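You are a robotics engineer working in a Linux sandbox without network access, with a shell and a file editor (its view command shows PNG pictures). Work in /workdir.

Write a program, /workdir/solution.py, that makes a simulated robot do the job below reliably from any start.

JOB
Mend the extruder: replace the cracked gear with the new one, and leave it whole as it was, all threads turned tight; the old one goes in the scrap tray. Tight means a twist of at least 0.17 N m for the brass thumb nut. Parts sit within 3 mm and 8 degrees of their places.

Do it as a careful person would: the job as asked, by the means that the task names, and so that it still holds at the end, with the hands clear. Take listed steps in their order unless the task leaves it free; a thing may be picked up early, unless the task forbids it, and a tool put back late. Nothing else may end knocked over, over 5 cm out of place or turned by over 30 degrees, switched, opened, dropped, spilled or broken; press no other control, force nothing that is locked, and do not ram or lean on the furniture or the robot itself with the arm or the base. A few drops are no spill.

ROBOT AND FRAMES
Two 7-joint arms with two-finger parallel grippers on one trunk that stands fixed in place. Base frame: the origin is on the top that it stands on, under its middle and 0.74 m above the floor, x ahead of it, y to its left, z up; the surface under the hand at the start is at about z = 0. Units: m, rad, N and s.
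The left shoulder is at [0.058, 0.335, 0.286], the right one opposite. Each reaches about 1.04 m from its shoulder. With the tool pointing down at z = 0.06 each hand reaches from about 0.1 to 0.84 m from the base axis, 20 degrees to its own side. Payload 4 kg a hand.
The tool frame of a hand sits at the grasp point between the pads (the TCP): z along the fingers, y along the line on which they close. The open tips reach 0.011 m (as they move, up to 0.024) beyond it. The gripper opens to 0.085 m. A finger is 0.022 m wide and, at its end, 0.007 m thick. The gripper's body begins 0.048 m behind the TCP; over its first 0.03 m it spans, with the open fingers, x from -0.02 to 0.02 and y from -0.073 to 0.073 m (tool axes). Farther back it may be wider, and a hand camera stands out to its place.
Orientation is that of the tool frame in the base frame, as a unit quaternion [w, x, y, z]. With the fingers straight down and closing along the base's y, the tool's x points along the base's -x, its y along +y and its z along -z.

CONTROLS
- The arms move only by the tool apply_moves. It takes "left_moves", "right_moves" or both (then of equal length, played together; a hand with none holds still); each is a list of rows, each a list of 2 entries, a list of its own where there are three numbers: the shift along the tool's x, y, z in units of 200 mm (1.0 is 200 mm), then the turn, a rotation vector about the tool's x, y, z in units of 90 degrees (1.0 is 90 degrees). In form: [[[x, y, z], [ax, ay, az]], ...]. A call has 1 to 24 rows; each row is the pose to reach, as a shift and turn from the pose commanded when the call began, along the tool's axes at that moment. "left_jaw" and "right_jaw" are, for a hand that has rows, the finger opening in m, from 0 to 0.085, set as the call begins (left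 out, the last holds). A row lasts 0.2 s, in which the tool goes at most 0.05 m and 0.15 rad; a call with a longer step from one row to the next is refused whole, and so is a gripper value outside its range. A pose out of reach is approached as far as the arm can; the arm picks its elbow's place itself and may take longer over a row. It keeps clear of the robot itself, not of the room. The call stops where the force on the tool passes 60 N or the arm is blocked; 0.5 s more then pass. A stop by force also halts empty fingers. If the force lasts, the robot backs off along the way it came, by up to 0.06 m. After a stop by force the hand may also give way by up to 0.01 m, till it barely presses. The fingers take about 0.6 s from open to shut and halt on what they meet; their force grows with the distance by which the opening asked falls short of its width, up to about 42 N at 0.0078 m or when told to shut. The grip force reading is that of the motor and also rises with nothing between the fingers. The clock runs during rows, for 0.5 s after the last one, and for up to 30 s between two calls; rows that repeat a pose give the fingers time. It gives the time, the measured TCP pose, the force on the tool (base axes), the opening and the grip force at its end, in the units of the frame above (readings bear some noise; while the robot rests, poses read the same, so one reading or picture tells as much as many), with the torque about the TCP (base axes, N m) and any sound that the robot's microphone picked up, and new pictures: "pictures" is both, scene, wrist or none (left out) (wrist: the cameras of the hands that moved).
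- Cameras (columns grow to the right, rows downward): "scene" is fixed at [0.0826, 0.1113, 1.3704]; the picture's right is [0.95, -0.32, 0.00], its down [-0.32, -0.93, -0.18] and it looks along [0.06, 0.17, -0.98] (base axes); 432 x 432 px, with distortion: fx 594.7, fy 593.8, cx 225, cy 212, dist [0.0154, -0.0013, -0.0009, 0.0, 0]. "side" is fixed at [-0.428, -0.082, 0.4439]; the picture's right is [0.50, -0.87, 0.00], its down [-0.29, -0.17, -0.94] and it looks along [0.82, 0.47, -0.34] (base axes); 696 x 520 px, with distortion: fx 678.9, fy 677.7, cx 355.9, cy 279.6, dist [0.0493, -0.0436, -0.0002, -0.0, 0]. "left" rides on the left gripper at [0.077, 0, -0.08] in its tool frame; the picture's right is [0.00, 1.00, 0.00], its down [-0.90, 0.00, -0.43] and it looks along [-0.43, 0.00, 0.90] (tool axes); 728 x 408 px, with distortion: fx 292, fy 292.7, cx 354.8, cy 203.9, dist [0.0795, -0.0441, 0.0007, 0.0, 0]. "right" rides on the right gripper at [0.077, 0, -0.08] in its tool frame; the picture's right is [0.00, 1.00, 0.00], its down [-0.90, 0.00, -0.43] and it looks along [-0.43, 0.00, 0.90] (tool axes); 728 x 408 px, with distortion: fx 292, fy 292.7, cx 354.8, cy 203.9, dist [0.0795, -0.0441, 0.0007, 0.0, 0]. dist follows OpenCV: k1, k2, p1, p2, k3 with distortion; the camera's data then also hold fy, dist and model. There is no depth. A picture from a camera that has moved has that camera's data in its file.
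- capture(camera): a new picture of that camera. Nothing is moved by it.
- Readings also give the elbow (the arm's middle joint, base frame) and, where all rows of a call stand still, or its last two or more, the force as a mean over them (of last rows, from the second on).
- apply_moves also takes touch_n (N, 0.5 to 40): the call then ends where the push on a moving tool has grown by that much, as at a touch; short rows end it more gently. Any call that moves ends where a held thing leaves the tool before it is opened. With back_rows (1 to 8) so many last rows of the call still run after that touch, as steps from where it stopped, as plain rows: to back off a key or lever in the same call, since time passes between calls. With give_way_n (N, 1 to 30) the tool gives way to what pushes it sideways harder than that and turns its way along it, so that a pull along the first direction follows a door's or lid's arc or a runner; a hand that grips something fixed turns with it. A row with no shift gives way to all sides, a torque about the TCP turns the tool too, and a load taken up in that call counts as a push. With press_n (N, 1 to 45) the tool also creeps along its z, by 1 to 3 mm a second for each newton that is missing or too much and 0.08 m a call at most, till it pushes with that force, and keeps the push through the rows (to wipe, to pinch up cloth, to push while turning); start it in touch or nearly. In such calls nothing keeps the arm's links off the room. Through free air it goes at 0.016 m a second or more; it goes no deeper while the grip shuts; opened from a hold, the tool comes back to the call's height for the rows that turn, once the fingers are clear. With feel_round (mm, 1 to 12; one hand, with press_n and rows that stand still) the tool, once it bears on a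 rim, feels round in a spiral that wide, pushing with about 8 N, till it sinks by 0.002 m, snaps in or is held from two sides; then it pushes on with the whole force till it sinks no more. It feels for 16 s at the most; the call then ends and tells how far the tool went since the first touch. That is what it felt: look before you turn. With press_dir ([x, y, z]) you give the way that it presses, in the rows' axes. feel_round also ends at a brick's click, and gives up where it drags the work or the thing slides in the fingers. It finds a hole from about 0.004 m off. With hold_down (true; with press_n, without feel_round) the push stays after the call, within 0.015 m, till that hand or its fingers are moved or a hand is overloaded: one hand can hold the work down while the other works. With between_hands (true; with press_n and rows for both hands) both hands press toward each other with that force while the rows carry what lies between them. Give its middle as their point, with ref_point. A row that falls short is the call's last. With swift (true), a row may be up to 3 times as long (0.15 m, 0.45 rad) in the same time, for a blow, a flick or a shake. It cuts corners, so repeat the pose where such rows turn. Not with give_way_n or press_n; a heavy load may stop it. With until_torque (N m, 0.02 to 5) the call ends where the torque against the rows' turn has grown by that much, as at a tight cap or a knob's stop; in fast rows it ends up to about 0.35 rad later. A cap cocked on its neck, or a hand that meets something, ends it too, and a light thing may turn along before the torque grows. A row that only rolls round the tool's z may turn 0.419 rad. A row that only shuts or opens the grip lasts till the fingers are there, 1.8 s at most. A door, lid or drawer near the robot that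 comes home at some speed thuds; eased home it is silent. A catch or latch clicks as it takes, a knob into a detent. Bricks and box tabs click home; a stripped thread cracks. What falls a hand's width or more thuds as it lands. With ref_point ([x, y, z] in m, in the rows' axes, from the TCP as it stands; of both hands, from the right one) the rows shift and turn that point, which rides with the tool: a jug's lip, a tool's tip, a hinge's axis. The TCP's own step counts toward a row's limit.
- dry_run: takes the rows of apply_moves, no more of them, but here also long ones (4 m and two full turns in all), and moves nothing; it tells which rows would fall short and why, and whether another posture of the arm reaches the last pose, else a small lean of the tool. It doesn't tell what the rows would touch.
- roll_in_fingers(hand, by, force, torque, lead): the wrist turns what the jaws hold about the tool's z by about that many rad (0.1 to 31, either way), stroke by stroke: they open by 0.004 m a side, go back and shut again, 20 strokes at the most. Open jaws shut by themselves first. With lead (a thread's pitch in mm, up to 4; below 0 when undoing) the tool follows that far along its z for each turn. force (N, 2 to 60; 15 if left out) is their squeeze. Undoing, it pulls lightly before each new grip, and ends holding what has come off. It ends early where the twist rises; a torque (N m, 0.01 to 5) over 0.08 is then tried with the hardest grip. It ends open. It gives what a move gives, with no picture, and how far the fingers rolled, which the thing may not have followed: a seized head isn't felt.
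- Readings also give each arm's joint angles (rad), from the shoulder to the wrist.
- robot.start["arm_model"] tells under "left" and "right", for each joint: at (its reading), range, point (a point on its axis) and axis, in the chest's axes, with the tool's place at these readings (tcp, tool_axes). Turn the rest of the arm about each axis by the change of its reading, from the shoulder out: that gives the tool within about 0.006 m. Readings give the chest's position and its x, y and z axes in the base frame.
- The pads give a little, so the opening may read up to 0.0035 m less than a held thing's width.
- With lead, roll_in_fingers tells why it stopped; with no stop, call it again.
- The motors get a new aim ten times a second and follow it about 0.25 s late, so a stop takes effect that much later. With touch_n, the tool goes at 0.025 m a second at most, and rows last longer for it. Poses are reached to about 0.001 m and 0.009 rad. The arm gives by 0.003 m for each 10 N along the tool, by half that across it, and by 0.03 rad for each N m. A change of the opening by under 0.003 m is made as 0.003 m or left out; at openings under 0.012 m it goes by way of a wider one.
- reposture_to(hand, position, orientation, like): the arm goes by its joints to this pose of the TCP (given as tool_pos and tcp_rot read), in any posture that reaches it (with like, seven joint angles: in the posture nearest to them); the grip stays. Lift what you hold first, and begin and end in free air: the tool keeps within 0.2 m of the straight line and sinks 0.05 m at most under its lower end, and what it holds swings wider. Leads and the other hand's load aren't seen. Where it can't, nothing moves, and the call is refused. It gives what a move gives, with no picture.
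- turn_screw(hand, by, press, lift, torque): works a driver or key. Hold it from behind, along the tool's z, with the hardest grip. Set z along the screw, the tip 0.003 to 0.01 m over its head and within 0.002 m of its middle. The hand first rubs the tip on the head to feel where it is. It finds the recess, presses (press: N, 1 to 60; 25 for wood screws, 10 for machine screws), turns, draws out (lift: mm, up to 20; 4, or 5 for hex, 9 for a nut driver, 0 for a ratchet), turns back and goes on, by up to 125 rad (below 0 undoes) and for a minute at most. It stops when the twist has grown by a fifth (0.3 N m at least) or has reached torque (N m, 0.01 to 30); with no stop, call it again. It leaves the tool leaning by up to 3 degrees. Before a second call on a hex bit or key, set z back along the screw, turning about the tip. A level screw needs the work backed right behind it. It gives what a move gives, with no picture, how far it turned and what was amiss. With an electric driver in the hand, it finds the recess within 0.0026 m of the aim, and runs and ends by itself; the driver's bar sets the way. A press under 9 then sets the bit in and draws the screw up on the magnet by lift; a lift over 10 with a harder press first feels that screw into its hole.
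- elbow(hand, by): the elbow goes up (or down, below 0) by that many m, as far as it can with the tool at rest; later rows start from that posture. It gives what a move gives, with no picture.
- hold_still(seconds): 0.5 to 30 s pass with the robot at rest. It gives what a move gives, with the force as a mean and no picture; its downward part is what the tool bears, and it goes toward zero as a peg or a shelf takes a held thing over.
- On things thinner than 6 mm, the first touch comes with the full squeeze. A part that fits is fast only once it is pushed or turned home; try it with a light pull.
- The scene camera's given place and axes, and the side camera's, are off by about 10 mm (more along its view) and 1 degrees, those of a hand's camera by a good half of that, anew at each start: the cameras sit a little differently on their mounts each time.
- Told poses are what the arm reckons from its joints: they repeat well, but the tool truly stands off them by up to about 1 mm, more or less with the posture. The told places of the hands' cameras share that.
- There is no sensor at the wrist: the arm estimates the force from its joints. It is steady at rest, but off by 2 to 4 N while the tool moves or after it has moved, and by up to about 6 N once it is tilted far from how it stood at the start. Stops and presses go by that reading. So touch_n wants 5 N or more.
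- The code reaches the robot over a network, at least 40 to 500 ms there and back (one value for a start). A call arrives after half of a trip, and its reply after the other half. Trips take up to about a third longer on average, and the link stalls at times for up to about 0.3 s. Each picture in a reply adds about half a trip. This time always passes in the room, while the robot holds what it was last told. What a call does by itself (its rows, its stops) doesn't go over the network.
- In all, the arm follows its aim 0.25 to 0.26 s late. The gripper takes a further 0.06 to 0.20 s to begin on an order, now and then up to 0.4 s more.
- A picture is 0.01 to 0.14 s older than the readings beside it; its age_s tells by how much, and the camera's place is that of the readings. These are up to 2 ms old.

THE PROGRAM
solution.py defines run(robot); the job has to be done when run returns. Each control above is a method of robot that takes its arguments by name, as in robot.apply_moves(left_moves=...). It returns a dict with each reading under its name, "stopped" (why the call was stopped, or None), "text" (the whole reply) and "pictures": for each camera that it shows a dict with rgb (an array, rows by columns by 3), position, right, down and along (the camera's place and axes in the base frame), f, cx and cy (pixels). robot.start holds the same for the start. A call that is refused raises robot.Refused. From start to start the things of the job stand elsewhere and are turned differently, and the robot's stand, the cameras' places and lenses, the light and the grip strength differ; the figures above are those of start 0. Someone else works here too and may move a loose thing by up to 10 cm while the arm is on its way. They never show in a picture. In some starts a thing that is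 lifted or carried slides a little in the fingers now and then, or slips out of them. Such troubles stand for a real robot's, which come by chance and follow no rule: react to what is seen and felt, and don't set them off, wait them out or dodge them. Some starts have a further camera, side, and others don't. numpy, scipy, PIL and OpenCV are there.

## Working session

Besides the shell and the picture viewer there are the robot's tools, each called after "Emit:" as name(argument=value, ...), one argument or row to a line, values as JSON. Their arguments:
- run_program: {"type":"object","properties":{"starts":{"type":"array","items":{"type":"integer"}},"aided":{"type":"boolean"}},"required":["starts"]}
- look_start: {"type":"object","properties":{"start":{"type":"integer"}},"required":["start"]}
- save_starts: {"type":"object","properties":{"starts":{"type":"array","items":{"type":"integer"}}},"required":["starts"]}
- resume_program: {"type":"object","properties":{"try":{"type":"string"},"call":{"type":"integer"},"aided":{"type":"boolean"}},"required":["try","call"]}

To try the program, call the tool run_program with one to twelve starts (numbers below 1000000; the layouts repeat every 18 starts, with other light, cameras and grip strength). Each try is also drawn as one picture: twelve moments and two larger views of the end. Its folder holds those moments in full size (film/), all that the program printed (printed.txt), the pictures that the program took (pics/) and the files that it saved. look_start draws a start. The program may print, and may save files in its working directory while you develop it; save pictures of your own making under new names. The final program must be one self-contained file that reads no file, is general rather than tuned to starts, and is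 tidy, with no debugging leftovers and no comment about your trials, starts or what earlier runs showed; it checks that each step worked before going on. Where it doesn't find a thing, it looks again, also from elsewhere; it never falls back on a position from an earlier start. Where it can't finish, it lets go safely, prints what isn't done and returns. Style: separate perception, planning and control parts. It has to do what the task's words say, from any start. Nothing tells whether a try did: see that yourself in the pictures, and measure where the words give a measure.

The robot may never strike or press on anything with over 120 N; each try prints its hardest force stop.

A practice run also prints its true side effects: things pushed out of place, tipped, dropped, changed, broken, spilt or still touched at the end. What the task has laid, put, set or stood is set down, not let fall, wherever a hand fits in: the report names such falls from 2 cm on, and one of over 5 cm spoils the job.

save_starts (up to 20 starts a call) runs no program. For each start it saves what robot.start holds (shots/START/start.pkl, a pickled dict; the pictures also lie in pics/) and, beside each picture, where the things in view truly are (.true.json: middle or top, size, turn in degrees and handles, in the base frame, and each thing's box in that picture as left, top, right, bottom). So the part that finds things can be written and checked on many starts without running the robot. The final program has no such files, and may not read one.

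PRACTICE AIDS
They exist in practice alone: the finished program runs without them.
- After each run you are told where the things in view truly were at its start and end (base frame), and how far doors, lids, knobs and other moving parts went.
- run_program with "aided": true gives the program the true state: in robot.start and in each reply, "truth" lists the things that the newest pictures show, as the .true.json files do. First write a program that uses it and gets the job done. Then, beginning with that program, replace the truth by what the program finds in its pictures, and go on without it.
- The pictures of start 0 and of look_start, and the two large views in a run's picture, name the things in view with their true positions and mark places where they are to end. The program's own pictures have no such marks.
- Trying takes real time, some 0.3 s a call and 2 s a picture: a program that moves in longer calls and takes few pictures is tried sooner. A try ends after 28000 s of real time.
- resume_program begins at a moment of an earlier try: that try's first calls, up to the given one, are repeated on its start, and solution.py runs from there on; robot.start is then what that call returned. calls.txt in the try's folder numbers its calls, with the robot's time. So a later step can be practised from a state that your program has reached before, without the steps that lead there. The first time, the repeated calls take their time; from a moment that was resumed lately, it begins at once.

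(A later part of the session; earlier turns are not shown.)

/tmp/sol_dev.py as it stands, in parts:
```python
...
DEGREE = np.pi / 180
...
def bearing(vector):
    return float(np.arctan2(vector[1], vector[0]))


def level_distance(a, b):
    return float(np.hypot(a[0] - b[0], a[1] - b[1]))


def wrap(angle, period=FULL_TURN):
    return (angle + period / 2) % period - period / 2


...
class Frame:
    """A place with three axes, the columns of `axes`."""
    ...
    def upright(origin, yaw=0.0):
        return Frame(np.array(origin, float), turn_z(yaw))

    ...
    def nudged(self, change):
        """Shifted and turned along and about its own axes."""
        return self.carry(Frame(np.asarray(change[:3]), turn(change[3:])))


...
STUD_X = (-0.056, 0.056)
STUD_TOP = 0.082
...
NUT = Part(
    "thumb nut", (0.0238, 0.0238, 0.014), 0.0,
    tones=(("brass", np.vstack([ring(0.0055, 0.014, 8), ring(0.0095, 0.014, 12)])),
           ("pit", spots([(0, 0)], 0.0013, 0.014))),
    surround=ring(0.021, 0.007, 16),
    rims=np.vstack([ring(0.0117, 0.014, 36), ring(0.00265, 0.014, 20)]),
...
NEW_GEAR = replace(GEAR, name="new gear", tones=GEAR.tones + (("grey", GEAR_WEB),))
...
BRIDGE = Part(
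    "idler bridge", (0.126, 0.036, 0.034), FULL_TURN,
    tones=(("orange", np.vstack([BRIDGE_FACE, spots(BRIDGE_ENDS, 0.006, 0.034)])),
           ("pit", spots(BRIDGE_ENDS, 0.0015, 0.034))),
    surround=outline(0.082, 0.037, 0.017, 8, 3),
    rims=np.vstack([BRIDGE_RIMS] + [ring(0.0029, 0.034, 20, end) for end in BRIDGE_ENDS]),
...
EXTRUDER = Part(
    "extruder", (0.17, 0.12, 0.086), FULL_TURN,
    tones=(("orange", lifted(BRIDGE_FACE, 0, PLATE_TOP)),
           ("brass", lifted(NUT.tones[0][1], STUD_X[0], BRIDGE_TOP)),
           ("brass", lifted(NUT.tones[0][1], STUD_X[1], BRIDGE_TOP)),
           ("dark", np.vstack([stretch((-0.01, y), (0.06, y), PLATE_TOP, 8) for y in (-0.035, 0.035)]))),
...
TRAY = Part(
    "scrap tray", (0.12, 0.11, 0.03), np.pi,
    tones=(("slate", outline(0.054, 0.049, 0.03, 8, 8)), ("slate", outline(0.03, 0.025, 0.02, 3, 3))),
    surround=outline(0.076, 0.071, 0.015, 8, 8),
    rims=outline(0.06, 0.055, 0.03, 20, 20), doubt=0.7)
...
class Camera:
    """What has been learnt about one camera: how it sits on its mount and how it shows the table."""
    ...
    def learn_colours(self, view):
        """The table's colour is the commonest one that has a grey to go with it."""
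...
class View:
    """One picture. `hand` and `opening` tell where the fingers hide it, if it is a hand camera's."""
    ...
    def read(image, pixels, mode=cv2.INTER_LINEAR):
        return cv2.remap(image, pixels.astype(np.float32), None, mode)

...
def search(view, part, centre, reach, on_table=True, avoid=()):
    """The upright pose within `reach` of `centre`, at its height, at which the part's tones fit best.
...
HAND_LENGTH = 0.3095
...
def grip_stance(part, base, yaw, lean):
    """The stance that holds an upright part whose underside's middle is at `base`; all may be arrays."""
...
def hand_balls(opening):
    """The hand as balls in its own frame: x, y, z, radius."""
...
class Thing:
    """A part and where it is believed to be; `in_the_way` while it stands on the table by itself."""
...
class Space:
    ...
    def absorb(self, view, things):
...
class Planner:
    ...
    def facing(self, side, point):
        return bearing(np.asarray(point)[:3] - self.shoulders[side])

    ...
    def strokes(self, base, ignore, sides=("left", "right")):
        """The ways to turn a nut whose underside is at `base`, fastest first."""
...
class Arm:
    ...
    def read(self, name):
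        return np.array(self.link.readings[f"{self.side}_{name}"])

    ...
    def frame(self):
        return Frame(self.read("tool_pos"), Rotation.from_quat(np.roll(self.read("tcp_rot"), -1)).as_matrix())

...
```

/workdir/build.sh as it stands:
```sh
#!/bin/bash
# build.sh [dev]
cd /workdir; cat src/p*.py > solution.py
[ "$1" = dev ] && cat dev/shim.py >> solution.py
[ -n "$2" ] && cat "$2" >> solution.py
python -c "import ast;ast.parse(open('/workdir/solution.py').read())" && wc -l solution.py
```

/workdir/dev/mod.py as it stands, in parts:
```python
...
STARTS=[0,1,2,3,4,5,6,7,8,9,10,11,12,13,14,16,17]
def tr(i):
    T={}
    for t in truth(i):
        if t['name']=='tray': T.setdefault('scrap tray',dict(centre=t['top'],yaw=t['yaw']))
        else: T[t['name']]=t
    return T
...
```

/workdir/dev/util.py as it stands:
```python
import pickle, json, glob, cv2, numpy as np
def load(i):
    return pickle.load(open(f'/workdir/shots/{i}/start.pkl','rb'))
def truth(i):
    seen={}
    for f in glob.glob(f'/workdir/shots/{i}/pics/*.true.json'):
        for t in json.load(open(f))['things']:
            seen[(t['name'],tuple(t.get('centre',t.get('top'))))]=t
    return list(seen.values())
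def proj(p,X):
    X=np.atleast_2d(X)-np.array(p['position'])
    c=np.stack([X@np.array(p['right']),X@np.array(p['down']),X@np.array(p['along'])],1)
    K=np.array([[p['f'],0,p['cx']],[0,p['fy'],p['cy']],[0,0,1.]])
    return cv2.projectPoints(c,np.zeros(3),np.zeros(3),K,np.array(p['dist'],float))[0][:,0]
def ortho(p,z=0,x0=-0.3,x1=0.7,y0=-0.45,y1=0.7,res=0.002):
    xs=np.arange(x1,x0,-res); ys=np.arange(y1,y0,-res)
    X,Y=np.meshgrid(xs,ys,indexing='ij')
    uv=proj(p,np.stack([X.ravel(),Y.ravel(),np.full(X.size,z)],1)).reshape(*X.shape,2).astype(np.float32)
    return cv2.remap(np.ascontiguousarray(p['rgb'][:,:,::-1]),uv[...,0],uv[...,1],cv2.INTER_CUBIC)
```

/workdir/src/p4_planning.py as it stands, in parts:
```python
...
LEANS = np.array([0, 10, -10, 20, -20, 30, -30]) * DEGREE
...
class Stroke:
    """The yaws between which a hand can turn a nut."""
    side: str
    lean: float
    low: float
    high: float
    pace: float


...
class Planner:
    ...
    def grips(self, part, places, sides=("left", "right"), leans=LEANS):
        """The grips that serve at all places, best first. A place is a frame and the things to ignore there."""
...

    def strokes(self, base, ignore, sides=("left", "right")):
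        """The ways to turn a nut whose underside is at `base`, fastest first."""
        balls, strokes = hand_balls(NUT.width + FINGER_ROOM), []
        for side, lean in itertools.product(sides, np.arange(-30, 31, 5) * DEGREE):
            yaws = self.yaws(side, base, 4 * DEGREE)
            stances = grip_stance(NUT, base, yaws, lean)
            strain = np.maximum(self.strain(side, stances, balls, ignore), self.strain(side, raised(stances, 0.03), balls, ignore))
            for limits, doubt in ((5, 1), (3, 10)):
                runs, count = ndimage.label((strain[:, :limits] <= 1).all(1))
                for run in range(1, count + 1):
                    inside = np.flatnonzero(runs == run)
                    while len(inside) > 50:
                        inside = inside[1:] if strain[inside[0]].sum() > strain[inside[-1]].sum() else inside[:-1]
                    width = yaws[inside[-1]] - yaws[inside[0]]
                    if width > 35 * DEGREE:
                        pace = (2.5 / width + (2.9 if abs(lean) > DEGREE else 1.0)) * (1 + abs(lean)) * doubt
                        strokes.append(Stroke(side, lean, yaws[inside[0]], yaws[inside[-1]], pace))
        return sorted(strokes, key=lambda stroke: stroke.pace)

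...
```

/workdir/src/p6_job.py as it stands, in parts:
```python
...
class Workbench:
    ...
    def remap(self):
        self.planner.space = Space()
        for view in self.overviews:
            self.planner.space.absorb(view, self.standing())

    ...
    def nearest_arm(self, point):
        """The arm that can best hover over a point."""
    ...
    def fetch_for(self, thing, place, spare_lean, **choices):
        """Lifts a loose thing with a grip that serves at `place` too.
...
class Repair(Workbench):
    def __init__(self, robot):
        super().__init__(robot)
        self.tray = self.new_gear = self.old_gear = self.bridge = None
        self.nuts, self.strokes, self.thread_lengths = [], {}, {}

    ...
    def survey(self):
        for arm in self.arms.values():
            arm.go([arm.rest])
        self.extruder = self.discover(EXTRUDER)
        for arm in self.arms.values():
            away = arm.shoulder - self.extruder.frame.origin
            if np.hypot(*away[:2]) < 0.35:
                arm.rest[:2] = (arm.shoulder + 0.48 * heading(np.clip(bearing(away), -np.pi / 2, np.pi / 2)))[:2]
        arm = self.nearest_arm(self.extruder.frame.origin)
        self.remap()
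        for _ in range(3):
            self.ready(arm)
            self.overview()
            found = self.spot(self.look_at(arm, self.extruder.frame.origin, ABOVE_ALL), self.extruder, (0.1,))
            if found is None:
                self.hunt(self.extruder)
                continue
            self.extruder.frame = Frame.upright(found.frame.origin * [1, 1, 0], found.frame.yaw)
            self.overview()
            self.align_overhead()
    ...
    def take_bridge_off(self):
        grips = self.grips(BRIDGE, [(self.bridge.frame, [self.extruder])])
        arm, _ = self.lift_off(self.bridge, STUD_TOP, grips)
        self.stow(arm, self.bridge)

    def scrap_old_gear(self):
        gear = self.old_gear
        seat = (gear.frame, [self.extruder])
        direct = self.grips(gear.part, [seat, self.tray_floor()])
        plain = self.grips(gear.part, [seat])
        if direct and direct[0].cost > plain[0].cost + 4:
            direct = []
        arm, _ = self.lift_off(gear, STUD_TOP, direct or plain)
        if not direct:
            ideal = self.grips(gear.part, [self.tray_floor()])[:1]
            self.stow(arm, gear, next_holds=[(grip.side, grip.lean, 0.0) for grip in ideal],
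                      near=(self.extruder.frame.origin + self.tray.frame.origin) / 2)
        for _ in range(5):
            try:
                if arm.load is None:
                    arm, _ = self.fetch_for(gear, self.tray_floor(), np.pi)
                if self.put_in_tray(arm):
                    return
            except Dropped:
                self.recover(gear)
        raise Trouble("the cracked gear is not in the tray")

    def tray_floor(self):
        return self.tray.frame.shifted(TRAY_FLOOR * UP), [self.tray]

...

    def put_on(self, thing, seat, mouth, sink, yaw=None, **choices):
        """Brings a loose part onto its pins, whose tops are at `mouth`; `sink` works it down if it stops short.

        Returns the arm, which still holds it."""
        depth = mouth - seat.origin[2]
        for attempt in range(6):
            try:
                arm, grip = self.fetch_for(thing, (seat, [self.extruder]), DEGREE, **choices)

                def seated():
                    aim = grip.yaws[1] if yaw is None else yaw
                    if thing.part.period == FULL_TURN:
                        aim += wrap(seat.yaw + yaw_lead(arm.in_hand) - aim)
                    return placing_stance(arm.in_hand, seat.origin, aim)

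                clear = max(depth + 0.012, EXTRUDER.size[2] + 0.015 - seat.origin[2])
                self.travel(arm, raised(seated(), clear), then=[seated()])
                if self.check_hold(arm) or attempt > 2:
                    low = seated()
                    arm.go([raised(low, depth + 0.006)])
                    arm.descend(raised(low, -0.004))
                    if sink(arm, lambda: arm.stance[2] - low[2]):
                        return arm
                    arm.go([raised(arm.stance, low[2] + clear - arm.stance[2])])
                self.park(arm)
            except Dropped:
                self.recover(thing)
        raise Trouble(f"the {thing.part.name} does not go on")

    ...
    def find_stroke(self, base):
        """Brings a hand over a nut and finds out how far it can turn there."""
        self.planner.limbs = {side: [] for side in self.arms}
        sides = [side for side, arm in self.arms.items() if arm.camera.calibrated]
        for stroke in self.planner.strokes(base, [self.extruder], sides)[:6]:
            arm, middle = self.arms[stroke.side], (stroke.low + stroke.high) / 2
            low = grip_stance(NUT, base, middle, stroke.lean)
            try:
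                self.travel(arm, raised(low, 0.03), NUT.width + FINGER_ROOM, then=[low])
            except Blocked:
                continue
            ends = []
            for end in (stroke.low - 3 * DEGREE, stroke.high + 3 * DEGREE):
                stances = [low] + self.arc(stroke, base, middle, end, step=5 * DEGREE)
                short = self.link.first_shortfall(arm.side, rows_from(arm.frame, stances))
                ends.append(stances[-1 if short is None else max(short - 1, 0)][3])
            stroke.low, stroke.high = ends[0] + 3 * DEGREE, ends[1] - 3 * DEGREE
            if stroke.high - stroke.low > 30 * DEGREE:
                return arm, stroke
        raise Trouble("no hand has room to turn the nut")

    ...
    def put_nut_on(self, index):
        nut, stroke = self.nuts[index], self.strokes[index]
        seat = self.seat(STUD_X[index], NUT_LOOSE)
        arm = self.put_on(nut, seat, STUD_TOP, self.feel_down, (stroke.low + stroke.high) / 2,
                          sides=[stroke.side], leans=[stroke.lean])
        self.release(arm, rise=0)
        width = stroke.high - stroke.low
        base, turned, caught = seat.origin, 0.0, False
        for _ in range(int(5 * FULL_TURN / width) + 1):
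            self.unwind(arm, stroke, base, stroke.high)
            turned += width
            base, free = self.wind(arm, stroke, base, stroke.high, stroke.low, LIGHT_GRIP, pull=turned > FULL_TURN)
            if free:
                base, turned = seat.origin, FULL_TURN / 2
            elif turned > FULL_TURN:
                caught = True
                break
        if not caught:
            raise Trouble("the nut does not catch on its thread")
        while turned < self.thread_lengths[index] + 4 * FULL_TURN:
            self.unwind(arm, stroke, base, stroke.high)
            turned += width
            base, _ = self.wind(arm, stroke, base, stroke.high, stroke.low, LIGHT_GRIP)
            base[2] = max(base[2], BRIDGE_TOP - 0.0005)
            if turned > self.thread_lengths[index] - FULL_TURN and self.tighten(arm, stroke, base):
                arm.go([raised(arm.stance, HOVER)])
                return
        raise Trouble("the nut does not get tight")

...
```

```bash
cd /workdir && cat > dev/t7.py <<'EOF'
from mod import *
np.set_printoptions(precision=3,suppress=True,linewidth=200)
for i in ([int(a) for a in sys.argv[1:]] or STARTS):
    s=load(i); T=tr(i); cam=Camera(); v=View(s['pictures']['scene'],cam); cam.learn_colours(v)
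    P=Planner({'left':np.array([.06,.33,.286]),'right':np.array([.06,-.33,.286])})
    def fr(n): return Frame.upright([*T[n]['centre'][:2],0],T[n]['yaw']*DEGREE)
    ex=Thing(EXTRUDER,fr('idler bridge')); gear=Thing(NEW_GEAR,fr('gear')); tray=Thing(TRAY,fr('scrap tray')); P.things=[ex,gear,tray]
    r=search(v,EXTRUDER,ex.frame.origin,0.06); cam.mount[:3]+=v.told.axes.T@(ex.frame.origin-r.frame.origin)
    P.space.absorb(v,P.things)
    for x in STUD_X:
        b=ex.frame.nudged([x,0,.0715,0,0,0]).origin
        yaws=P.yaws('right',b,6*DEGREE); st=grip_stance(NUT,b,yaws,0.0)
        strain=P.strain('right',st,hand_balls(0.035),[ex])
        S=P.strokes(b,[ex],['right'])
        line=''.join('.' if (q<=1).all() else 'BRTKU'[int(np.argmax(q>1))] for q in strain)
        print('%2d %+.3f foot %.3f at %4.0f reach %.3f'%(i,x,level_distance(b,[.06,.33]),wrap(bearing(b-[.06,.33,0])-P.facing('right',b))/DEGREE,np.linalg.norm(b+[0,0,.0275+HAND_LENGTH]-P.shoulders['right'])),line,'%3.0f %3.0f'%(S[0].lean/DEGREE,(S[0].high-S[0].low)/DEGREE) if S else None)
EOF
python dev/t7.py; python - <<'EOF'
import sys; sys.path.insert(0,'/workdir/dev')
from mod import *
for i in STARTS:
    s=load(i); m=s['arm_model']; print(i, np.round(m['left']['point'][0],3), np.round(m['right']['point'][0],3), s['chest position'], s['left_tool_pos'], s['right_tool_pos'], list(s['pictures']))
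EOF
```

```text
 0 -0.056 foot 0.125 at -120 reach 0.601 .........................B.......BBBBBBBBBBBBBBB.......B....T   0 144
 0 +0.056 foot 0.157 at -173 reach 0.519 ............................................................T   0 196
 1 -0.056 foot 0.140 at -170 reach 0.536 ...........................BBBBBBBBBB.......................T   0 156
 1 +0.056 foot 0.231 at  160 reach 0.454 BBBUUUUUUUUUUUUUUUUUUUUUUUUUUUUUUUUUUUUUUUUUUUUUUUBBBBBBBBBBB   5 100
 2 -0.056 foot 0.231 at -161 reach 0.455 UUUUUUUUUUUUUUUUUUUUUUUUUUUUUUUUUUUUUUUUUUUUUUUUUUUUUUUUUUUUT  25 128
 2 +0.056 foot 0.122 at -154 reach 0.562 .................BBBBBBUUUUBBBBBBBBBBBBBBBB....BBBBBB.......T   0  96
 3 -0.056 foot 0.132 at -153 reach 0.553 UUUUUUUUUUUUUUUUUUUUUUUUUUUUBBBBBBBBBBBBBBUUUUUUUUUUUUUUUUUUT   5  96
 3 +0.056 foot 0.205 at  168 reach 0.474 UUUUUUU................................................UUUUUT   0 196
 4 -0.056 foot 0.126 at -128 reach 0.588 UUUUUUUUUUUUUUUUUUUUUUUUUUUUUUUUBBBBBBBBBBBBBBBUUUUUUUUUUUUUT  20 100
 4 +0.056 foot 0.168 at -178 reach 0.507 ............................................................T   0 196
 5 -0.056 foot 0.155 at -109 reach 0.605 UUUUUUUUUUUUUUUUUUUUUUUUUUUUUUUUUUUUUUUUUBBUUUUUUUUUUUUUUUUUT   5 100
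 5 +0.056 foot 0.161 at -158 reach 0.523 ........................................................UUU.T   0 196
 6 -0.056 foot 0.139 at -157 reach 0.544 .............................BBBBBBBBBBB....................T   0 168
 6 +0.056 foot 0.216 at  167 reach 0.464 UUUUUUUUUUUUUUUUUUUUUUUUUUUUUUUUUUUUUUUUUUUUUUUUUUUUBBBBBBBUT  10 116
 7 -0.056 foot 0.199 at -166 reach 0.482 UUUUUUUUUUUUUUUUUUUUUUUUUUUUUUUUUUUUUUUUUUUUUUUUUUUUUUUUUUUUT  20  68
 7 +0.056 foot 0.087 at -164 reach 0.589 BBBBBBBBBBBBBBBBBBBBBBBBBBBBBBBBBBBBBBBBBBBBBBBBBBBBBBBBBBBBB  15  36
 8 -0.056 foot 0.131 at -135 reach 0.574 ...............................BBBBBBBBBBBBBB...............T   0 184
 8 +0.056 foot 0.181 at  179 reach 0.494 ............................................................T   0 196
 9 -0.056 foot 0.116 at -136 reach 0.585 .................BBBBBBBBBBB.BBBBBBBBBBBBBBBBBBBBBBBBBBBBB..T   0 100
 9 +0.056 foot 0.168 at  174 reach 0.508 UUUUU....................................................UUUT   0 196
10 -0.056 foot 0.136 at -123 reach 0.588 ..................................BBBBBBBBBBBBUUUU..........T   0 136
10 +0.056 foot 0.166 at -174 reach 0.510 .........................UUUUUU.............................T   0 172
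11 -0.056 foot 0.130 at -132 reach 0.579 UUUUUUUUUUUUUUUUUUUUUUUUUUUUUUUUBBBBBBBBBBBBBUUUUUUUUUUUUUUUT -30  96
11 +0.056 foot 0.175 at  180 reach 0.500 UUUUUUUUUUUUUUUUUUUUUUUUUUUUUUUUUUUUUUUUUUUUUUUUUUUUUUUUUUUUT  10  68
12 -0.056 foot 0.126 at -142 reach 0.569 .............................BBBBBBBBBBBBBBB................T   0 172
12 +0.056 foot 0.187 at  173 reach 0.490 UUUUU..................................................UUUUUT   0 196
13 -0.056 foot 0.131 at -155 reach 0.553 UUUUUUUUUUUUUUUUUUUUUUUUUUUUBBBBBBBBBBBBBUUUUUUUUUUUUUUUUUUUT  10  76
13 +0.056 foot 0.207 at  167 reach 0.472 UUUUUUUUU....UUUUU.........................UUUUU.....UUUUUUUT   0 152
14 -0.056 foot 0.117 at -119 reach 0.608 B....................BBBBBBBBBBUBBBBBBBBBBBBBBBBB..BBBBBBBBBB   0 116
14 +0.056 foot 0.147 at -175 reach 0.528 UUUUUUUUUUUUUUUUUUUUUUUUUUUBBBBBBBBUUUUUUUUUUUUUUUUUUUUUUUUUT -30  36
16 -0.056 foot 0.134 at -147 reach 0.557 UUUUUUUUUUUUUUUUUUUUUUUUUUUUUUBBBBBBBBBBBBUUUUUUUUUUUUUUUUUUT  10  84
16 +0.056 foot 0.201 at  173 reach 0.476 UUUUUU...............................................UUUUUUUT   0 196
17 -0.056 foot 0.150 at -120 reach 0.586 UUUUUUUUUUUUUUUUUUUUUUUUUUUUUUUUUUUUUBBBBBBBUUUUUUUUUUUUUUUUT  20  60
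17 +0.056 foot 0.171 at -168 reach 0.507 ............................................................T   0 196
0 [ 0.06   0.33  -0.128] [ 0.06  -0.33  -0.128] [-0.0001, -0.0, 0.2856] [0.3908, 0.5998, 0.3775] [0.3765, 0.0049, 0.2759] ['scene', 'right', 'left', 'side']
1 [ 0.06   0.33  -0.128] [ 0.06  -0.33  -0.128] [-0.0001, 0.0, 0.2859] [0.438, 0.6115, 0.3044] [0.3702, 0.0687, 0.3773] ['scene', 'right', 'left', 'side']
2 [ 0.06   0.33  -0.128] [ 0.06  -0.33  -0.128] [-0.0001, 0.0, 0.2857] [0.4062, 0.5849, 0.3177] [0.3751, 0.0239, 0.3721] ['scene', 'right', 'left', 'side']
3 [ 0.06   0.33  -0.128] [ 0.06  -0.33  -0.128] [-0.0002, 0.0, 0.2858] [0.3986, 0.4533, 0.333] [0.3758, 0.0216, 0.3003] ['scene', 'right', 'left', 'side']
4 [ 0.06   0.33  -0.128] [ 0.06  -0.33  -0.128] [-0.0001, -0.0, 0.2858] [0.4138, 0.4809, 0.3155] [0.3753, 0.0241, 0.2859] ['scene', 'right', 'left', 'side']
5 [ 0.06   0.33  -0.128] [ 0.06  -0.33  -0.128] [0.0001, -0.0002, 0.2857] [0.478, 0.5648, 0.3053] [0.3705, 0.0664, 0.347] ['scene', 'right', 'left', 'side']
6 [ 0.06   0.33  -0.128] [ 0.06  -0.33  -0.128] [-0.0001, -0.0001, 0.2859] [0.4676, 0.5638, 0.328] [0.3738, 0.04, 0.3542] ['scene', 'right', 'left', 'side']
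7 [ 0.06   0.33  -0.128] [ 0.06  -0.33  -0.128] [0.0001, 0.0002, 0.2856] [0.3713, 0.5052, 0.3321] [0.3755, 0.0222, 0.3448] ['scene', 'right', 'left', 'side']
8 [ 0.06   0.33  -0.128] [ 0.06  -0.33  -0.128] [-0.0001, -0.0001, 0.2859] [0.4131, 0.5595, 0.3482] [0.3759, 0.0174, 0.3251] ['scene', 'right', 'left', 'side']
9 [ 0.06   0.33  -0.128] [ 0.06  -0.33  -0.128] [-0.0, 0.0001, 0.2857] [0.4106, 0.4741, 0.3355] [0.3748, 0.032, 0.2779] ['scene', 'right', 'left', 'side']
10 [ 0.06   0.33  -0.128] [ 0.06  -0.33  -0.128] [-0.0001, -0.0002, 0.2857] [0.4027, 0.532, 0.3353] [0.3756, 0.0159, 0.3214] ['scene', 'right', 'left', 'side']
11 [ 0.06   0.33  -0.128] [ 0.06  -0.33  -0.128] [-0.0, -0.0, 0.286] [0.3734, 0.555, 0.3168] [0.3757, 0.0071, 0.316] ['scene', 'right', 'left', 'side']
12 [ 0.06   0.33  -0.128] [ 0.06  -0.33  -0.128] [0.0001, 0.0001, 0.2858] [0.4226, 0.4633, 0.3304] [0.3719, 0.0571, 0.3047] ['scene', 'right', 'left', 'side']
13 [ 0.06   0.33  -0.128] [ 0.06  -0.33  -0.128] [0.0, 0.0001, 0.2857] [0.4405, 0.61, 0.2707] [0.3729, 0.0471, 0.3175] ['scene', 'right', 'left', 'side']
14 [ 0.06   0.33  -0.128] [ 0.06  -0.33  -0.128] [-0.0001, 0.0, 0.2856] [0.4054, 0.6214, 0.3478] [0.3705, 0.0625, 0.3192] ['scene', 'right', 'left', 'side']
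16 [ 0.06   0.33  -0.128] [ 0.06  -0.33  -0.128] [0.0002, -0.0002, 0.2858] [0.425, 0.461, 0.3693] [0.3761, 0.0188, 0.3629] ['scene', 'right', 'left', 'side']
17 [ 0.06   0.33  -0.128] [ 0.06  -0.33  -0.128] [0.0001, 0.0001, 0.2858] [0.4169, 0.5307, 0.3001] [0.3709, 0.0653, 0.3322] ['scene', 'right', 'left', 'side']
```

```bash
cd /workdir && python - <<'EOF'
import re
p='src/p6_job.py'; s=open(p).read()
s=s.replace("""        self.tray = self.new_gear = self.old_gear = self.bridge = None
""","""        self.worker = self.tray = self.new_gear = self.old_gear = self.bridge = None
""")
s=s.replace("""        arm = self.nearest_arm(self.extruder.frame.origin)
        self.remap()
""","""        self.remap()
        arm = self.worker = self.nearest_arm(self.extruder.frame.origin)
""")
s=s.replace("""        grips = self.grips(BRIDGE, [(self.bridge.frame, [self.extruder])])
""","""        grips = self.grips(BRIDGE, [(self.bridge.frame, [self.extruder])], sides=[self.worker.side])
""")
s=s.replace("""        direct = self.grips(gear.part, [seat, self.tray_floor()])
        plain = self.grips(gear.part, [seat])
""","""        direct = self.grips(gear.part, [seat, self.tray_floor()], sides=[self.worker.side])
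        plain = self.grips(gear.part, [seat], sides=[self.worker.side])
""")
s=s.replace("""    def put_on(self, thing, seat, mouth, sink, yaw=None, **choices):""","""    def put_on(self, thing, seat, mouth, sink, yaw=None, leans=LEANS):""")
s=s.replace("""self.fetch_for(thing, (seat, [self.extruder]), DEGREE, **choices)""","""self.fetch_for(thing, (seat, [self.extruder]), DEGREE, sides=[self.worker.side], leans=leans)""")
s=s.replace("""        arm = self.put_on(nut, seat, STUD_TOP, self.feel_down, (stroke.low + stroke.high) / 2,
                          sides=[stroke.side], leans=[stroke.lean])""","""        arm = self.put_on(nut, seat, STUD_TOP, self.feel_down, (stroke.low + stroke.high) / 2, [stroke.lean])""")
s=s.replace("""        sides = [side for side, arm in self.arms.items() if arm.camera.calibrated]
        for stroke in self.planner.strokes(base, [self.extruder], sides)[:6]:
            arm, middle = self.arms[stroke.side], (stroke.low + stroke.high) / 2
""","""        arm = self.worker
        for stroke in self.planner.strokes(arm.side, base, [self.extruder])[:6]:
            middle = (stroke.low + stroke.high) / 2
""")
open(p,'w').write(s)
p='src/p4_planning.py'; s=open(p).read()
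s=s.replace("""    def strokes(self, base, ignore, sides=("left", "right")):""","""    def strokes(self, side, base, ignore):""")
s=s.replace("""        for side, lean in itertools.product(sides, np.arange(-30, 31, 5) * DEGREE):""","""        for lean in np.arange(-30, 31, 5) * DEGREE:""")
s=s.replace("""                    while len(inside) > 50:""","""                    while len(inside) > (36 if abs(lean) > DEGREE else 50):""")
s=s.replace("strokes.append(Stroke(side, lean,","strokes.append(Stroke(lean,")
s=s.replace('''    """The yaws between which a hand can turn a nut."""
    side: str
''','''    """The yaws between which a hand can turn a nut."""
''')
open(p,'w').write(s)
EOF
sed -i "s/P.strokes(b,\[ex\],\['right'\])/P.strokes('right',b,[ex])/" dev/t6.py dev/t7.py
cat >> dev/shim.py <<'EOF'
_tno = Repair.take_nut_off
def _tno2(self, index):
    if index == 0:
        _pickle.dump(dict(air=np.packbits(self.planner.space.air), bare=self.planner.space.bare, things=[(t.part.name, t.frame.origin, t.frame.yaw, t.in_the_way) for t in self.planner.things], mount=self.overhead.mount), open('space.pkl', 'wb'))
    return _tno(self, index)
Repair.take_nut_off = _tno2
EOF
./build.sh dev
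```

```text
1771 solution.py
```

Emit:
run_program(
  starts=[0],
  aided=true,
)

```text
start 0: the program ran to its end; ended at 138 s after 72 calls; force stops 0; side effects: none; picture: runs/014_start0/film.png
truly, at the start (base frame, m): gear middle [0.214, 0.373, 0.013], turned 35.0 degrees; idler bridge middle [0.115, 0.212, 0.055], turned -137.0 degrees; brass thumb nut middle [0.156, 0.25, 0.078], turned -137.0 degrees; brass thumb nut middle [0.074, 0.173, 0.078], turned -137.0 degrees; cracked gear middle [0.109, 0.206, 0.052], turned -137.0 degrees; tray top [0.498, 0.464, 0.004], turned -125.0 degrees; leaflet middle [0.416, 0.049, 0.133], turned -127.0 degrees; scrap tray middle [0.498, 0.464, 0.015], turned -125.0 degrees
truly, at the end (base frame, m): gear middle [0.214, 0.373, 0.013], turned 35.0 degrees; idler bridge middle [0.115, 0.212, 0.055], turned -137.0 degrees; brass thumb nut middle [0.235, 0.29, 0.007], turned -45.0 degrees; brass thumb nut middle [0.074, 0.173, 0.078], turned -137.0 degrees; cracked gear middle [0.109, 0.206, 0.052], turned -137.0 degrees; tray top [0.498, 0.464, 0.004], turned -125.0 degrees; leaflet middle [0.416, 0.049, 0.133], turned -127.0 degrees; scrap tray middle [0.498, 0.464, 0.015], turned -125.0 degrees
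own n9 {'touch_n': 6} p[0.2347 0.29   0.0283] y29.4 l0.3 o0.0237 F[-0.7, -1.2, 2.1] T[0.23, -0.09, 0.02] q7 -1.08 STOP stopped in row 9 (right hand): the force on the tool changed by as much as was asked; the commanded pose now lies on the row's line, as far along as the tool got 
#63 t136.7 r set_jaw<release<set_down<park n1 {'right_jaw': 0.035} p[0.2347 0.29   0.0281] y29.4 l0.3 o0.0349 F[-0.4, -1.0, 1.8] T[0.25, -0.09, 0.02] q7 -1.08  
#64 t137.7 r go<release<set_down<park n2  p[0.2348 0.29   0.0985] y29.4 l0.3 o0.0349 F[0.1, -1.1, -2.7] T[0.28, 0.02, -0.03] q7 -1.04  
#65 dry first_shortfall<can_go<take_route<retire | right hand would fall short: row 3 (row 3: joint 4, 6 at its end (1 is at the shoulder); short by 0.011 m and 0.0 rad; another posture of the arm reaches the last pose)
#66 dry first_shortfall<can_go<take_route<retire | right hand would fall short: row 3 (row 3: joint 4, 6 at its end (1 is at the shoulder); short by 0.011 m and 0.0 rad; another posture of the arm reaches the last pose)
#67 dry first_shortfall<can_go<take_route<retire | right hand would fall short: row 3 (row 3: joint 4, 6 at its end (1 is at the shoulder); short by 0.011 m and 0.0 rad; another posture of the arm reaches the last pose)
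#68 dry first_shortfall<can_go<take_route<retire | right hand would fall short: row 3 (row 3: joint 4, 6 at its end (1 is at the shoulder); short by 0.011 m and 0.0 rad; another posture of the arm reaches the last pose)
#69 dry first_shortfall<can_go<take_route<retire | right hand would fall short: row 3 (row 3: joint 4, 6 at its end (1 is at the shoulder); short by 0.011 m and 0.0 rad; another posture of the arm reaches the last pose)
#70 dry first_shortfall<can_go<take_route<retire | right hand would fall short: row 3 (row 3: joint 4, 6 at its end (1 is at the shoulder); short by 0.011 m and 0.0 rad; another posture of the arm reaches the last pose)
#71 dry first_shortfall<can_go<take_route<retire | right hand would fall short: row 3 (row 3: joint 4, 6 at its end (1 is at the shoulder); short by 0.011 m and 0.0 rad; another posture of the arm reaches the last pose)
#72 dry first_shortfall<can_go<take_route<retire | right hand would fall short: row 3 (row 3: joint 4, 6 at its end (1 is at the shoulder); short by 0.011 m and 0.0 rad; another posture of the arm reaches the last pose)
   TROUBLE Blocked the right hand has no way there
The right hand stays where it is: the right hand has no way there.
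real 182 s, cpu 8 s, calls 72, pictures 10
```

```bash
cd /workdir && cut -c1-260 runs/014_start0/printed.txt | head -110
```

```text
#1 t0.8 l go<survey n1  p[0.3909 0.5997 0.3774] y-180.0 l-0.0 o0.0853 F[-0.1, 0.1, -0.1] T[-0.01, -0.02, 0.0] q7 -2.35  
#2 t1.8 r go<survey n2  p[0.3759 0.0048 0.3403] y-180.0 l0.1 o0.0853 F[-0.5, -0.9, -1.6] T[0.3, -0.02, -0.08] q7 2.33  
#3 capture scene picture<overview<discover<survey
   search extruder reach 0.7 score 0.79 [0.1313 0.2249 0.    ] ERR [16.3 12.9  0. ] yaw -178.3 (true tilt 0)
#5 t6.6 l go<take_route<retire<ready n10  p[0.0618 0.8093 0.3768] y-180.0 l-0.0 o0.0853 F[-2.7, -1.1, 0.4] T[0.08, -0.22, -0.06] q7 -1.36  
#6 capture scene picture<overview<survey
#8 t9.1 r go<take_route<travel<travel_to_any n8  p[0.1467 0.2234 0.3391] y172.8 l0.3 o0.0853 F[-1.1, 0.2, -0.3] T[-0.04, -0.16, -0.21] q7 1.57  
#9 capture right picture<look<_look2<look_at
   search extruder reach 0.1 score 0.81 [0.1105 0.2062 0.    ] 
   locate extruder 0.68 [0.1099 0.207  0.0058] ERR [-5.3 -4.7  5.8] yaw 0.5 (true tilt 0)
#10 capture scene picture<overview<survey
   search extruder reach 0.06 score 0.79 [0.1307 0.2246 0.    ] ERR [15.7 12.6  0. ] yaw -178.3 (true tilt 0)
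   search extruder reach 0.06 score 0.82 [0.1307 0.2236 0.    ] ERR [15.7 11.6  0. ] yaw -178.3 (true tilt 0)
   search extruder reach 0.06 score 0.07 [0.1348 0.2049 0.    ] ERR [19.8 -7.1 -0. ] yaw -95.8 (true tilt 0)
#12 t12.2 r go<take_route<travel<travel_to_any n6  p[0.1236 0.2063 0.2164] y174.7 l-0.4 o0.0853 F[0.3, -1.1, -0.6] T[0.31, 0.02, -0.18] q7 1.57  
#13 capture right picture<look<_look2<calibrate_on
   search extruder reach 0.035 score 0.83 [0.1119 0.207  0.    ] 
   locate extruder 0.72 [0.11   0.2074 0.0064] ERR [-4.8 -4.2  6.4] yaw 0.4 (true tilt 0)
#15 t13.8 r go<take_route<travel<travel_to_any n3  p[0.165  0.2019 0.1457] y174.3 l-0.1 o0.0853 F[0.0, 0.0, 0.6] T[0.12, -0.04, 0.07] q7 1.62  
#16 capture right picture<look<_look2<calibrate_on
   search extruder reach 0.035 score 0.58 [0.1119 0.208  0.    ] 
   locate extruder 0.68 [0.1103 0.2084 0.0065] ERR [-4.6 -3.7  6.5] yaw 0.5 (true tilt 0)
#18 t16.9 r go<take_route<travel<travel_to_any n10  p[0.1197 0.1516 0.1468] y100.0 l-0.2 o0.0853 F[-0.3, 1.0, -1.8] T[0.11, -0.06, -0.2] q7 0.45  
#19 capture right picture<look<_look2<calibrate_on
   search extruder reach 0.035 score 0.46 [0.1119 0.2111 0.    ] 
   locate extruder NONE
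#21 t19.1 r go<take_route<travel<travel_to_any n6  p[0.1009 0.1959 0.1755] y54.4 l0.1 o0.0853 F[0.5, -1.3, -1.7] T[0.39, 0.08, -0.07] q7 -0.29  
#22 capture right picture<look<_look2<calibrate_on
   search extruder reach 0.035 score 0.60 [0.1133 0.216  0.    ] 
   locate extruder 0.68 [0.1149 0.2179 0.0069] ERR [-0.4  5.6  6.9] yaw 0.4 (true tilt 0)
#24 t23.5 r go<take_route<travel<travel_to_any n16  p[0.1148 0.205  0.1459] y-20.0 l-0.0 o0.0853 F[0.2, -0.8, -1.5] T[0.21, 0.03, -0.03] q7 -1.39  
#25 capture right picture<look<_look2<calibrate_on
   search extruder reach 0.035 score 0.60 [0.1182 0.2142 0.    ] 
   locate extruder 0.64 [0.1216 0.2131 0.007 ] ERR [5.8 1.  7. ] yaw 0.2 (true tilt 0)
   calibrate 4 [ 3.   1.   7.7 -1.2  3.9  4.8] [0.1151 0.2115 0.    ] -136.74254567967273 ERR [ 0.1 -0.5  0. ] yaw 0.3 (true tilt 0)
   search extruder reach 0.06 score 0.78 [0.1099 0.2074 0.    ] ERR [-5.1 -4.6  0. ] yaw -178.3 (true tilt 0)
   search extruder reach 0.06 score 0.79 [0.1109 0.2074 0.    ] ERR [-4.1 -4.6  0. ] yaw -178.3 (true tilt 0)
   search extruder reach 0.06 score 0.07 [0.1089 0.2011 0.    ] ERR [ -6.1 -10.9  -0. ] yaw -107.8 (true tilt 0)
   search new gear reach 0.7 score 0.15 [ 0.3802 -0.1632  0.    ] ERR [ 166.2 -536.2    0. ] yaw 0.0 (true tilt 0)
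   search new gear reach 0.7 score 0.98 [0.2114 0.374  0.    ] ERR [-2.6  1.   0. ] yaw 0.0 (true tilt 0)
   search scrap tray reach 0.7 score 1.00 [0.4903 0.4659 0.    ] 
Done: finding the parts.
#27 t28.7 r go<take_route<travel<find_stroke n3 {'right_jaw': 0.035} p[0.1559 0.2493 0.1295] y-3.7 l0.3 o0.0349 F[-1.4, -1.8, -0.2] T[0.31, -0.21, -0.08] q7 -1.11  
#29 dry first_shortfall<find_stroke<_fs2<take_nut_off | right hand would fall short: row 19, 20, 21 (row 19: the arm would meet the other arm; short by 0.0 m and 0.105 rad; no clear posture reaches the last pose from here; it does with the tool turned by [-0.0
   stroke lean 0 from -99 to 78
#30 t30.9 r descend<take_nut_off<_tno2 n7 {'touch_n': 6} p[0.1565 0.2501 0.0989] y-3.2 l-0.2 o0.0349 F[-1.2, 0.1, -0.2] T[0.08, -0.32, -0.03] q7 -1.08  
#31 t34.0 r unwind<take_nut_off<_tno2 n8 {'right_jaw': 0.035} p[0.156  0.2508 0.0998] y-99.3 l0.1 o0.0349 F[-0.2, -0.6, -0.5] T[0.21, -0.02, 0.02] q7 -2.68  
#32 t37.6 r wind<take_nut_off<_tno2 n11 {'right_jaw': 0.0} p[0.1558 0.2497 0.0993] y77.9 l-0.4 o0.0237 F[-0.9, 1.1, -1.3] T[-0.01, -0.3, 0.04] q7 -0.51  
#33 t41.6 r unwind<take_nut_off<_tno2 n11 {'right_jaw': 0.035} p[0.1559 0.2496 0.0995] y-99.4 l0.3 o0.0349 F[-1.7, -0.2, 0.8] T[0.15, -0.32, -0.11] q7 -2.68  
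#34 t45.2 r wind<take_nut_off<_tno2 n11 {'right_jaw': 0.0} p[0.1559 0.2497 0.0995] y78.0 l0.2 o0.0237 F[-1.6, -0.4, -1.5] T[0.28, -0.3, -0.14] q7 -0.50  
#35 t49.0 r unwind<take_nut_off<_tno2 n11 {'right_jaw': 0.035} p[0.1552 0.2497 0.1   ] y-99.2 l0.0 o0.0349 F[0.6, -1.5, -2.1] T[0.46, 0.07, -0.09] q7 -2.68  
#36 t52.6 r wind<take_nut_off<_tno2 n11 {'right_jaw': 0.0} p[0.156  0.2497 0.1004] y78.0 l-0.0 o0.0237 F[0.7, -1.2, -0.4] T[0.11, 0.01, -0.09] q7 -0.50  
#37 t56.5 r unwind<take_nut_off<_tno2 n11 {'right_jaw': 0.035} p[0.1569 0.2503 0.1003] y-99.7 l-0.1 o0.0349 F[1.0, -1.5, 0.7] T[0.3, 0.12, -0.02] q7 -2.68  
#38 t60.0 r wind<take_nut_off<_tno2 n11 {'right_jaw': 0.0} p[0.156  0.25   0.1015] y78.1 l-0.2 o0.0239 F[0.9, 1.2, 0.2] T[0.23, -0.08, -0.17] q7 -0.52  
#39 t64.1 r unwind<take_nut_off<_tno2 n11 {'right_jaw': 0.035} p[0.1554 0.2495 0.1017] y-99.2 l0.0 o0.0349 F[-0.3, -2.1, 0.0] T[0.44, -0.06, -0.1] q7 -2.68  
#40 t67.7 r wind<take_nut_off<_tno2 n11 {'right_jaw': 0.0} p[0.1561 0.2501 0.1015] y77.9 l0.2 o0.0239 F[-1.4, -1.3, -0.2] T[0.23, -0.37, -0.11] q7 -0.53  
#41 t71.4 r unwind<take_nut_off<_tno2 n11 {'right_jaw': 0.035} p[0.156  0.2496 0.1012] y-99.5 l0.1 o0.0349 F[0.6, -0.3, -0.9] T[0.01, 0.05, -0.01] q7 -2.68  
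#42 t75.0 r wind<take_nut_off<_tno2 n11 {'right_jaw': 0.0} p[0.156  0.2499 0.1015] y77.9 l0.1 o0.0239 F[-0.2, -2.7, 0.0] T[0.49, -0.36, -0.1] q7 -0.52  
#43 t78.8 r unwind<take_nut_off<_tno2 n11 {'right_jaw': 0.035} p[0.1559 0.2509 0.1019] y-99.3 l0.0 o0.0349 F[-0.4, -1.0, -0.2] T[0.24, -0.05, -0.01] q7 -2.68  
#44 t82.8 r wind<take_nut_off<_tno2 n13 {'right_jaw': 0.0} p[0.1561 0.2501 0.1014] y78.2 l-0.2 o0.0244 F[-1.7, 3.4, -7.7] T[0.11, -0.49, -0.04] q7 -0.51  
#45 t86.5 r unwind<take_nut_off<_tno2 n11 {'right_jaw': 0.035} p[0.1556 0.2496 0.1018] y-99.2 l0.0 o0.0351 F[-0.7, -0.9, -1.2] T[0.33, -0.22, -0.08] q7 -2.68  
#46 t90.7 r wind<take_nut_off<_tno2 n13 {'right_jaw': 0.0} p[0.1563 0.2505 0.1022] y78.2 l0.2 o0.0244 F[-0.3, 4.7, -9.1] T[0.38, -0.33, -0.05] q7 -0.48  
#47 t94.3 r unwind<take_nut_off<_tno2 n11 {'right_jaw': 0.035} p[0.1564 0.2492 0.1029] y-99.5 l-0.2 o0.0351 F[-0.1, -0.8, -1.8] T[0.2, -0.06, -0.12] q7 -2.68  
#48 t98.3 r wind<take_nut_off<_tno2 n13 {'right_jaw': 0.0} p[0.1562 0.2504 0.1033] y78.1 l0.1 o0.0244 F[0.4, -1.2, -3.5] T[0.2, -0.59, 0.05] q7 -0.50  
#49 t101.9 r unwind<take_nut_off<_tno2 n11 {'right_jaw': 0.035} p[0.1551 0.2503 0.103 ] y-99.3 l-0.1 o0.0351 F[0.8, -1.8, -0.9] T[0.29, 0.02, -0.08] q7 -2.69  
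#50 t105.9 r wind<take_nut_off<_tno2 n13 {'right_jaw': 0.0} p[0.1559 0.2494 0.1031] y77.9 l-0.0 o0.0244 F[-2.9, -2.5, -8.9] T[0.25, -0.15, -0.06] q7 -0.48  
#51 t109.6 r unwind<take_nut_off<_tno2 n11 {'right_jaw': 0.035} p[0.1565 0.25   0.1027] y-99.3 l0.0 o0.0351 F[-0.3, -1.1, -2.0] T[0.22, 0.01, 0.02] q7 -2.70  
#52 t113.5 r wind<take_nut_off<_tno2 n13 {'right_jaw': 0.0} p[0.1562 0.2494 0.1038] y77.8 l-0.1 o0.0244 F[0.3, 0.4, -9.9] T[0.24, -0.1, -0.13] q7 -0.49  
#53 t117.2 r unwind<take_nut_off<_tno2 n11 {'right_jaw': 0.035} p[0.1564 0.2493 0.1044] y-99.5 l0.1 o0.0351 F[-1.4, -1.1, -1.0] T[0.31, -0.26, -0.07] q7 -2.67  
#54 t121.2 r wind<take_nut_off<_tno2 n13 {'right_jaw': 0.0} p[0.1559 0.2496 0.1043] y78.2 l0.2 o0.0239 F[2.0, -3.3, -4.3] T[0.19, -0.08, 0.0] q7 -0.48  
#55 t124.8 r unwind<take_nut_off<_tno2 n11 {'right_jaw': 0.035} p[0.1544 0.2503 0.1039] y-99.4 l0.1 o0.0349 F[0.4, -0.6, -1.3] T[0.25, 0.22, -0.03] q7 -2.70  
#56 t128.8 r wind<take_nut_off<_tno2 n13 {'right_jaw': 0.0} p[0.1567 0.2501 0.1074] y77.9 l0.2 o0.0237 F[0.0, -2.2, -0.3] T[0.33, -0.04, -0.06] q7 -0.48  
#57 capture right picture<look<_look2<note_hold
   hold thumb nut 0.51 moved [-0.1  0.9  0. ] in hand [ 0.6 -0.2 27.8] ERR [-0.5  0.7  0.6] yaw -0.0 (true tilt 1)
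#58 t129.7 r go<take_nut_off<_tno2 n1  p[0.1565 0.2502 0.1252] y77.9 l0.3 o0.0237 F[-0.5, 1.5, -1.3] T[-0.25, -0.17, -0.1] q7 -0.47  
   TROUBLE Blocked the right hand was held up (out of reach)
Stopped while taking the first nut off: the right hand was held up (out of reach).
Not done: taking the first nut off, taking the second nut off, taking the bridge off, scrapping the cracked gear, fitting the new gear, fitting the bridge, tightening the second nut, tightening the first nut.
#60 t132.4 r go<take_route<travel<set_down n9  p[0.2351 0.2917 0.0984] y29.4 l0.1 o0.0237 F[-1.0, -2.2, -0.5] T[0.51, -0.23, -0.12] q7 -1.06  
#61 t133.2 r go<set_down<park<stand_down n1  p[0.235  0.291  0.0639] y28.8 l0.1 o0.0237 F[-2.4, -1.1, -1.7] T[0.22, -0.38, 0.02] q7 -1.08  
#62 t135.7 r descend<set_down<park<stand_down n9 {'touch_n': 6} p[0.2347 0.29   0.0283] y29.4 l0.3 o0.0237 F[-0.7, -1.2, 2.1] T[0.23, -0.09, 0.02] q7 -1.08 STOP stopped in row 9 (right hand): the force on the tool changed by as much as was asked; the commanded
#63 t136.7 r set_jaw<release<set_down<park n1 {'right_jaw': 0.035} p[0.2347 0.29   0.0281] y29.4 l0.3 o0.0349 F[-0.4, -1.0, 1.8] T[0.25, -0.09, 0.02] q7 -1.08  
#64 t137.7 r go<release<set_down<park n2  p[0.2348 0.29   0.0985] y29.4 l0.3 o0.0349 F[0.1, -1.1, -2.7] T[0.28, 0.02, -0.03] q7 -1.04  
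#65 dry first_shortfall<can_go<take_route<retire | right hand would fall short: row 3 (row 3: joint 4, 6 at its end (1 is at the shoulder); short by 0.011 m and 0.0 rad; another posture of the arm reaches the last pose)
#66 dry first_shortfall<can_go<take_route<retire | right hand would fall short: row 3 (row 3: joint 4, 6 at its end (1 is at the shoulder); short by 0.011 m and 0.0 rad; another posture of the arm reaches the last pose)
#67 dry first_shortfall<can_go<take_route<retire | right hand would fall short: row 3 (row 3: joint 4, 6 at its end (1 is at the shoulder); short by 0.011 m and 0.0 rad; another posture of the arm reaches the last pose)
#68 dry first_shortfall<can_go<take_route<retire | right hand would fall short: row 3 (row 3: joint 4, 6 at its end (1 is at the shoulder); short by 0.011 m and 0.0 rad; another posture of the arm reaches the last pose)
#69 dry first_shortfall<can_go<take_route<retire | right hand would fall short: row 3 (row 3: joint 4, 6 at its end (1 is at the shoulder); short by 0.011 m and 0.0 rad; another posture of the arm reaches the last pose)
#70 dry first_shortfall<can_go<take_route<retire | right hand would fall short: row 3 (row 3: joint 4, 6 at its end (1 is at the shoulder); short by 0.011 m and 0.0 rad; another posture of the arm reaches the last pose)
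#71 dry first_shortfall<can_go<take_route<retire | right hand would fall short: row 3 (row 3: joint 4, 6 at its end (1 is at the shoulder); short by 0.011 m and 0.0 rad; another posture of the arm reaches the last pose)
#72 dry first_shortfall<can_go<take_route<retire | right hand would fall short: row 3 (row 3: joint 4, 6 at its end (1 is at the shoulder); short by 0.011 m and 0.0 rad; another posture of the arm reaches the last pose)
   TROUBLE Blocked the right hand has no way there
The right hand stays where it is: the right hand has no way there.
real 182 s, cpu 8 s, calls 72, pictures 10
```

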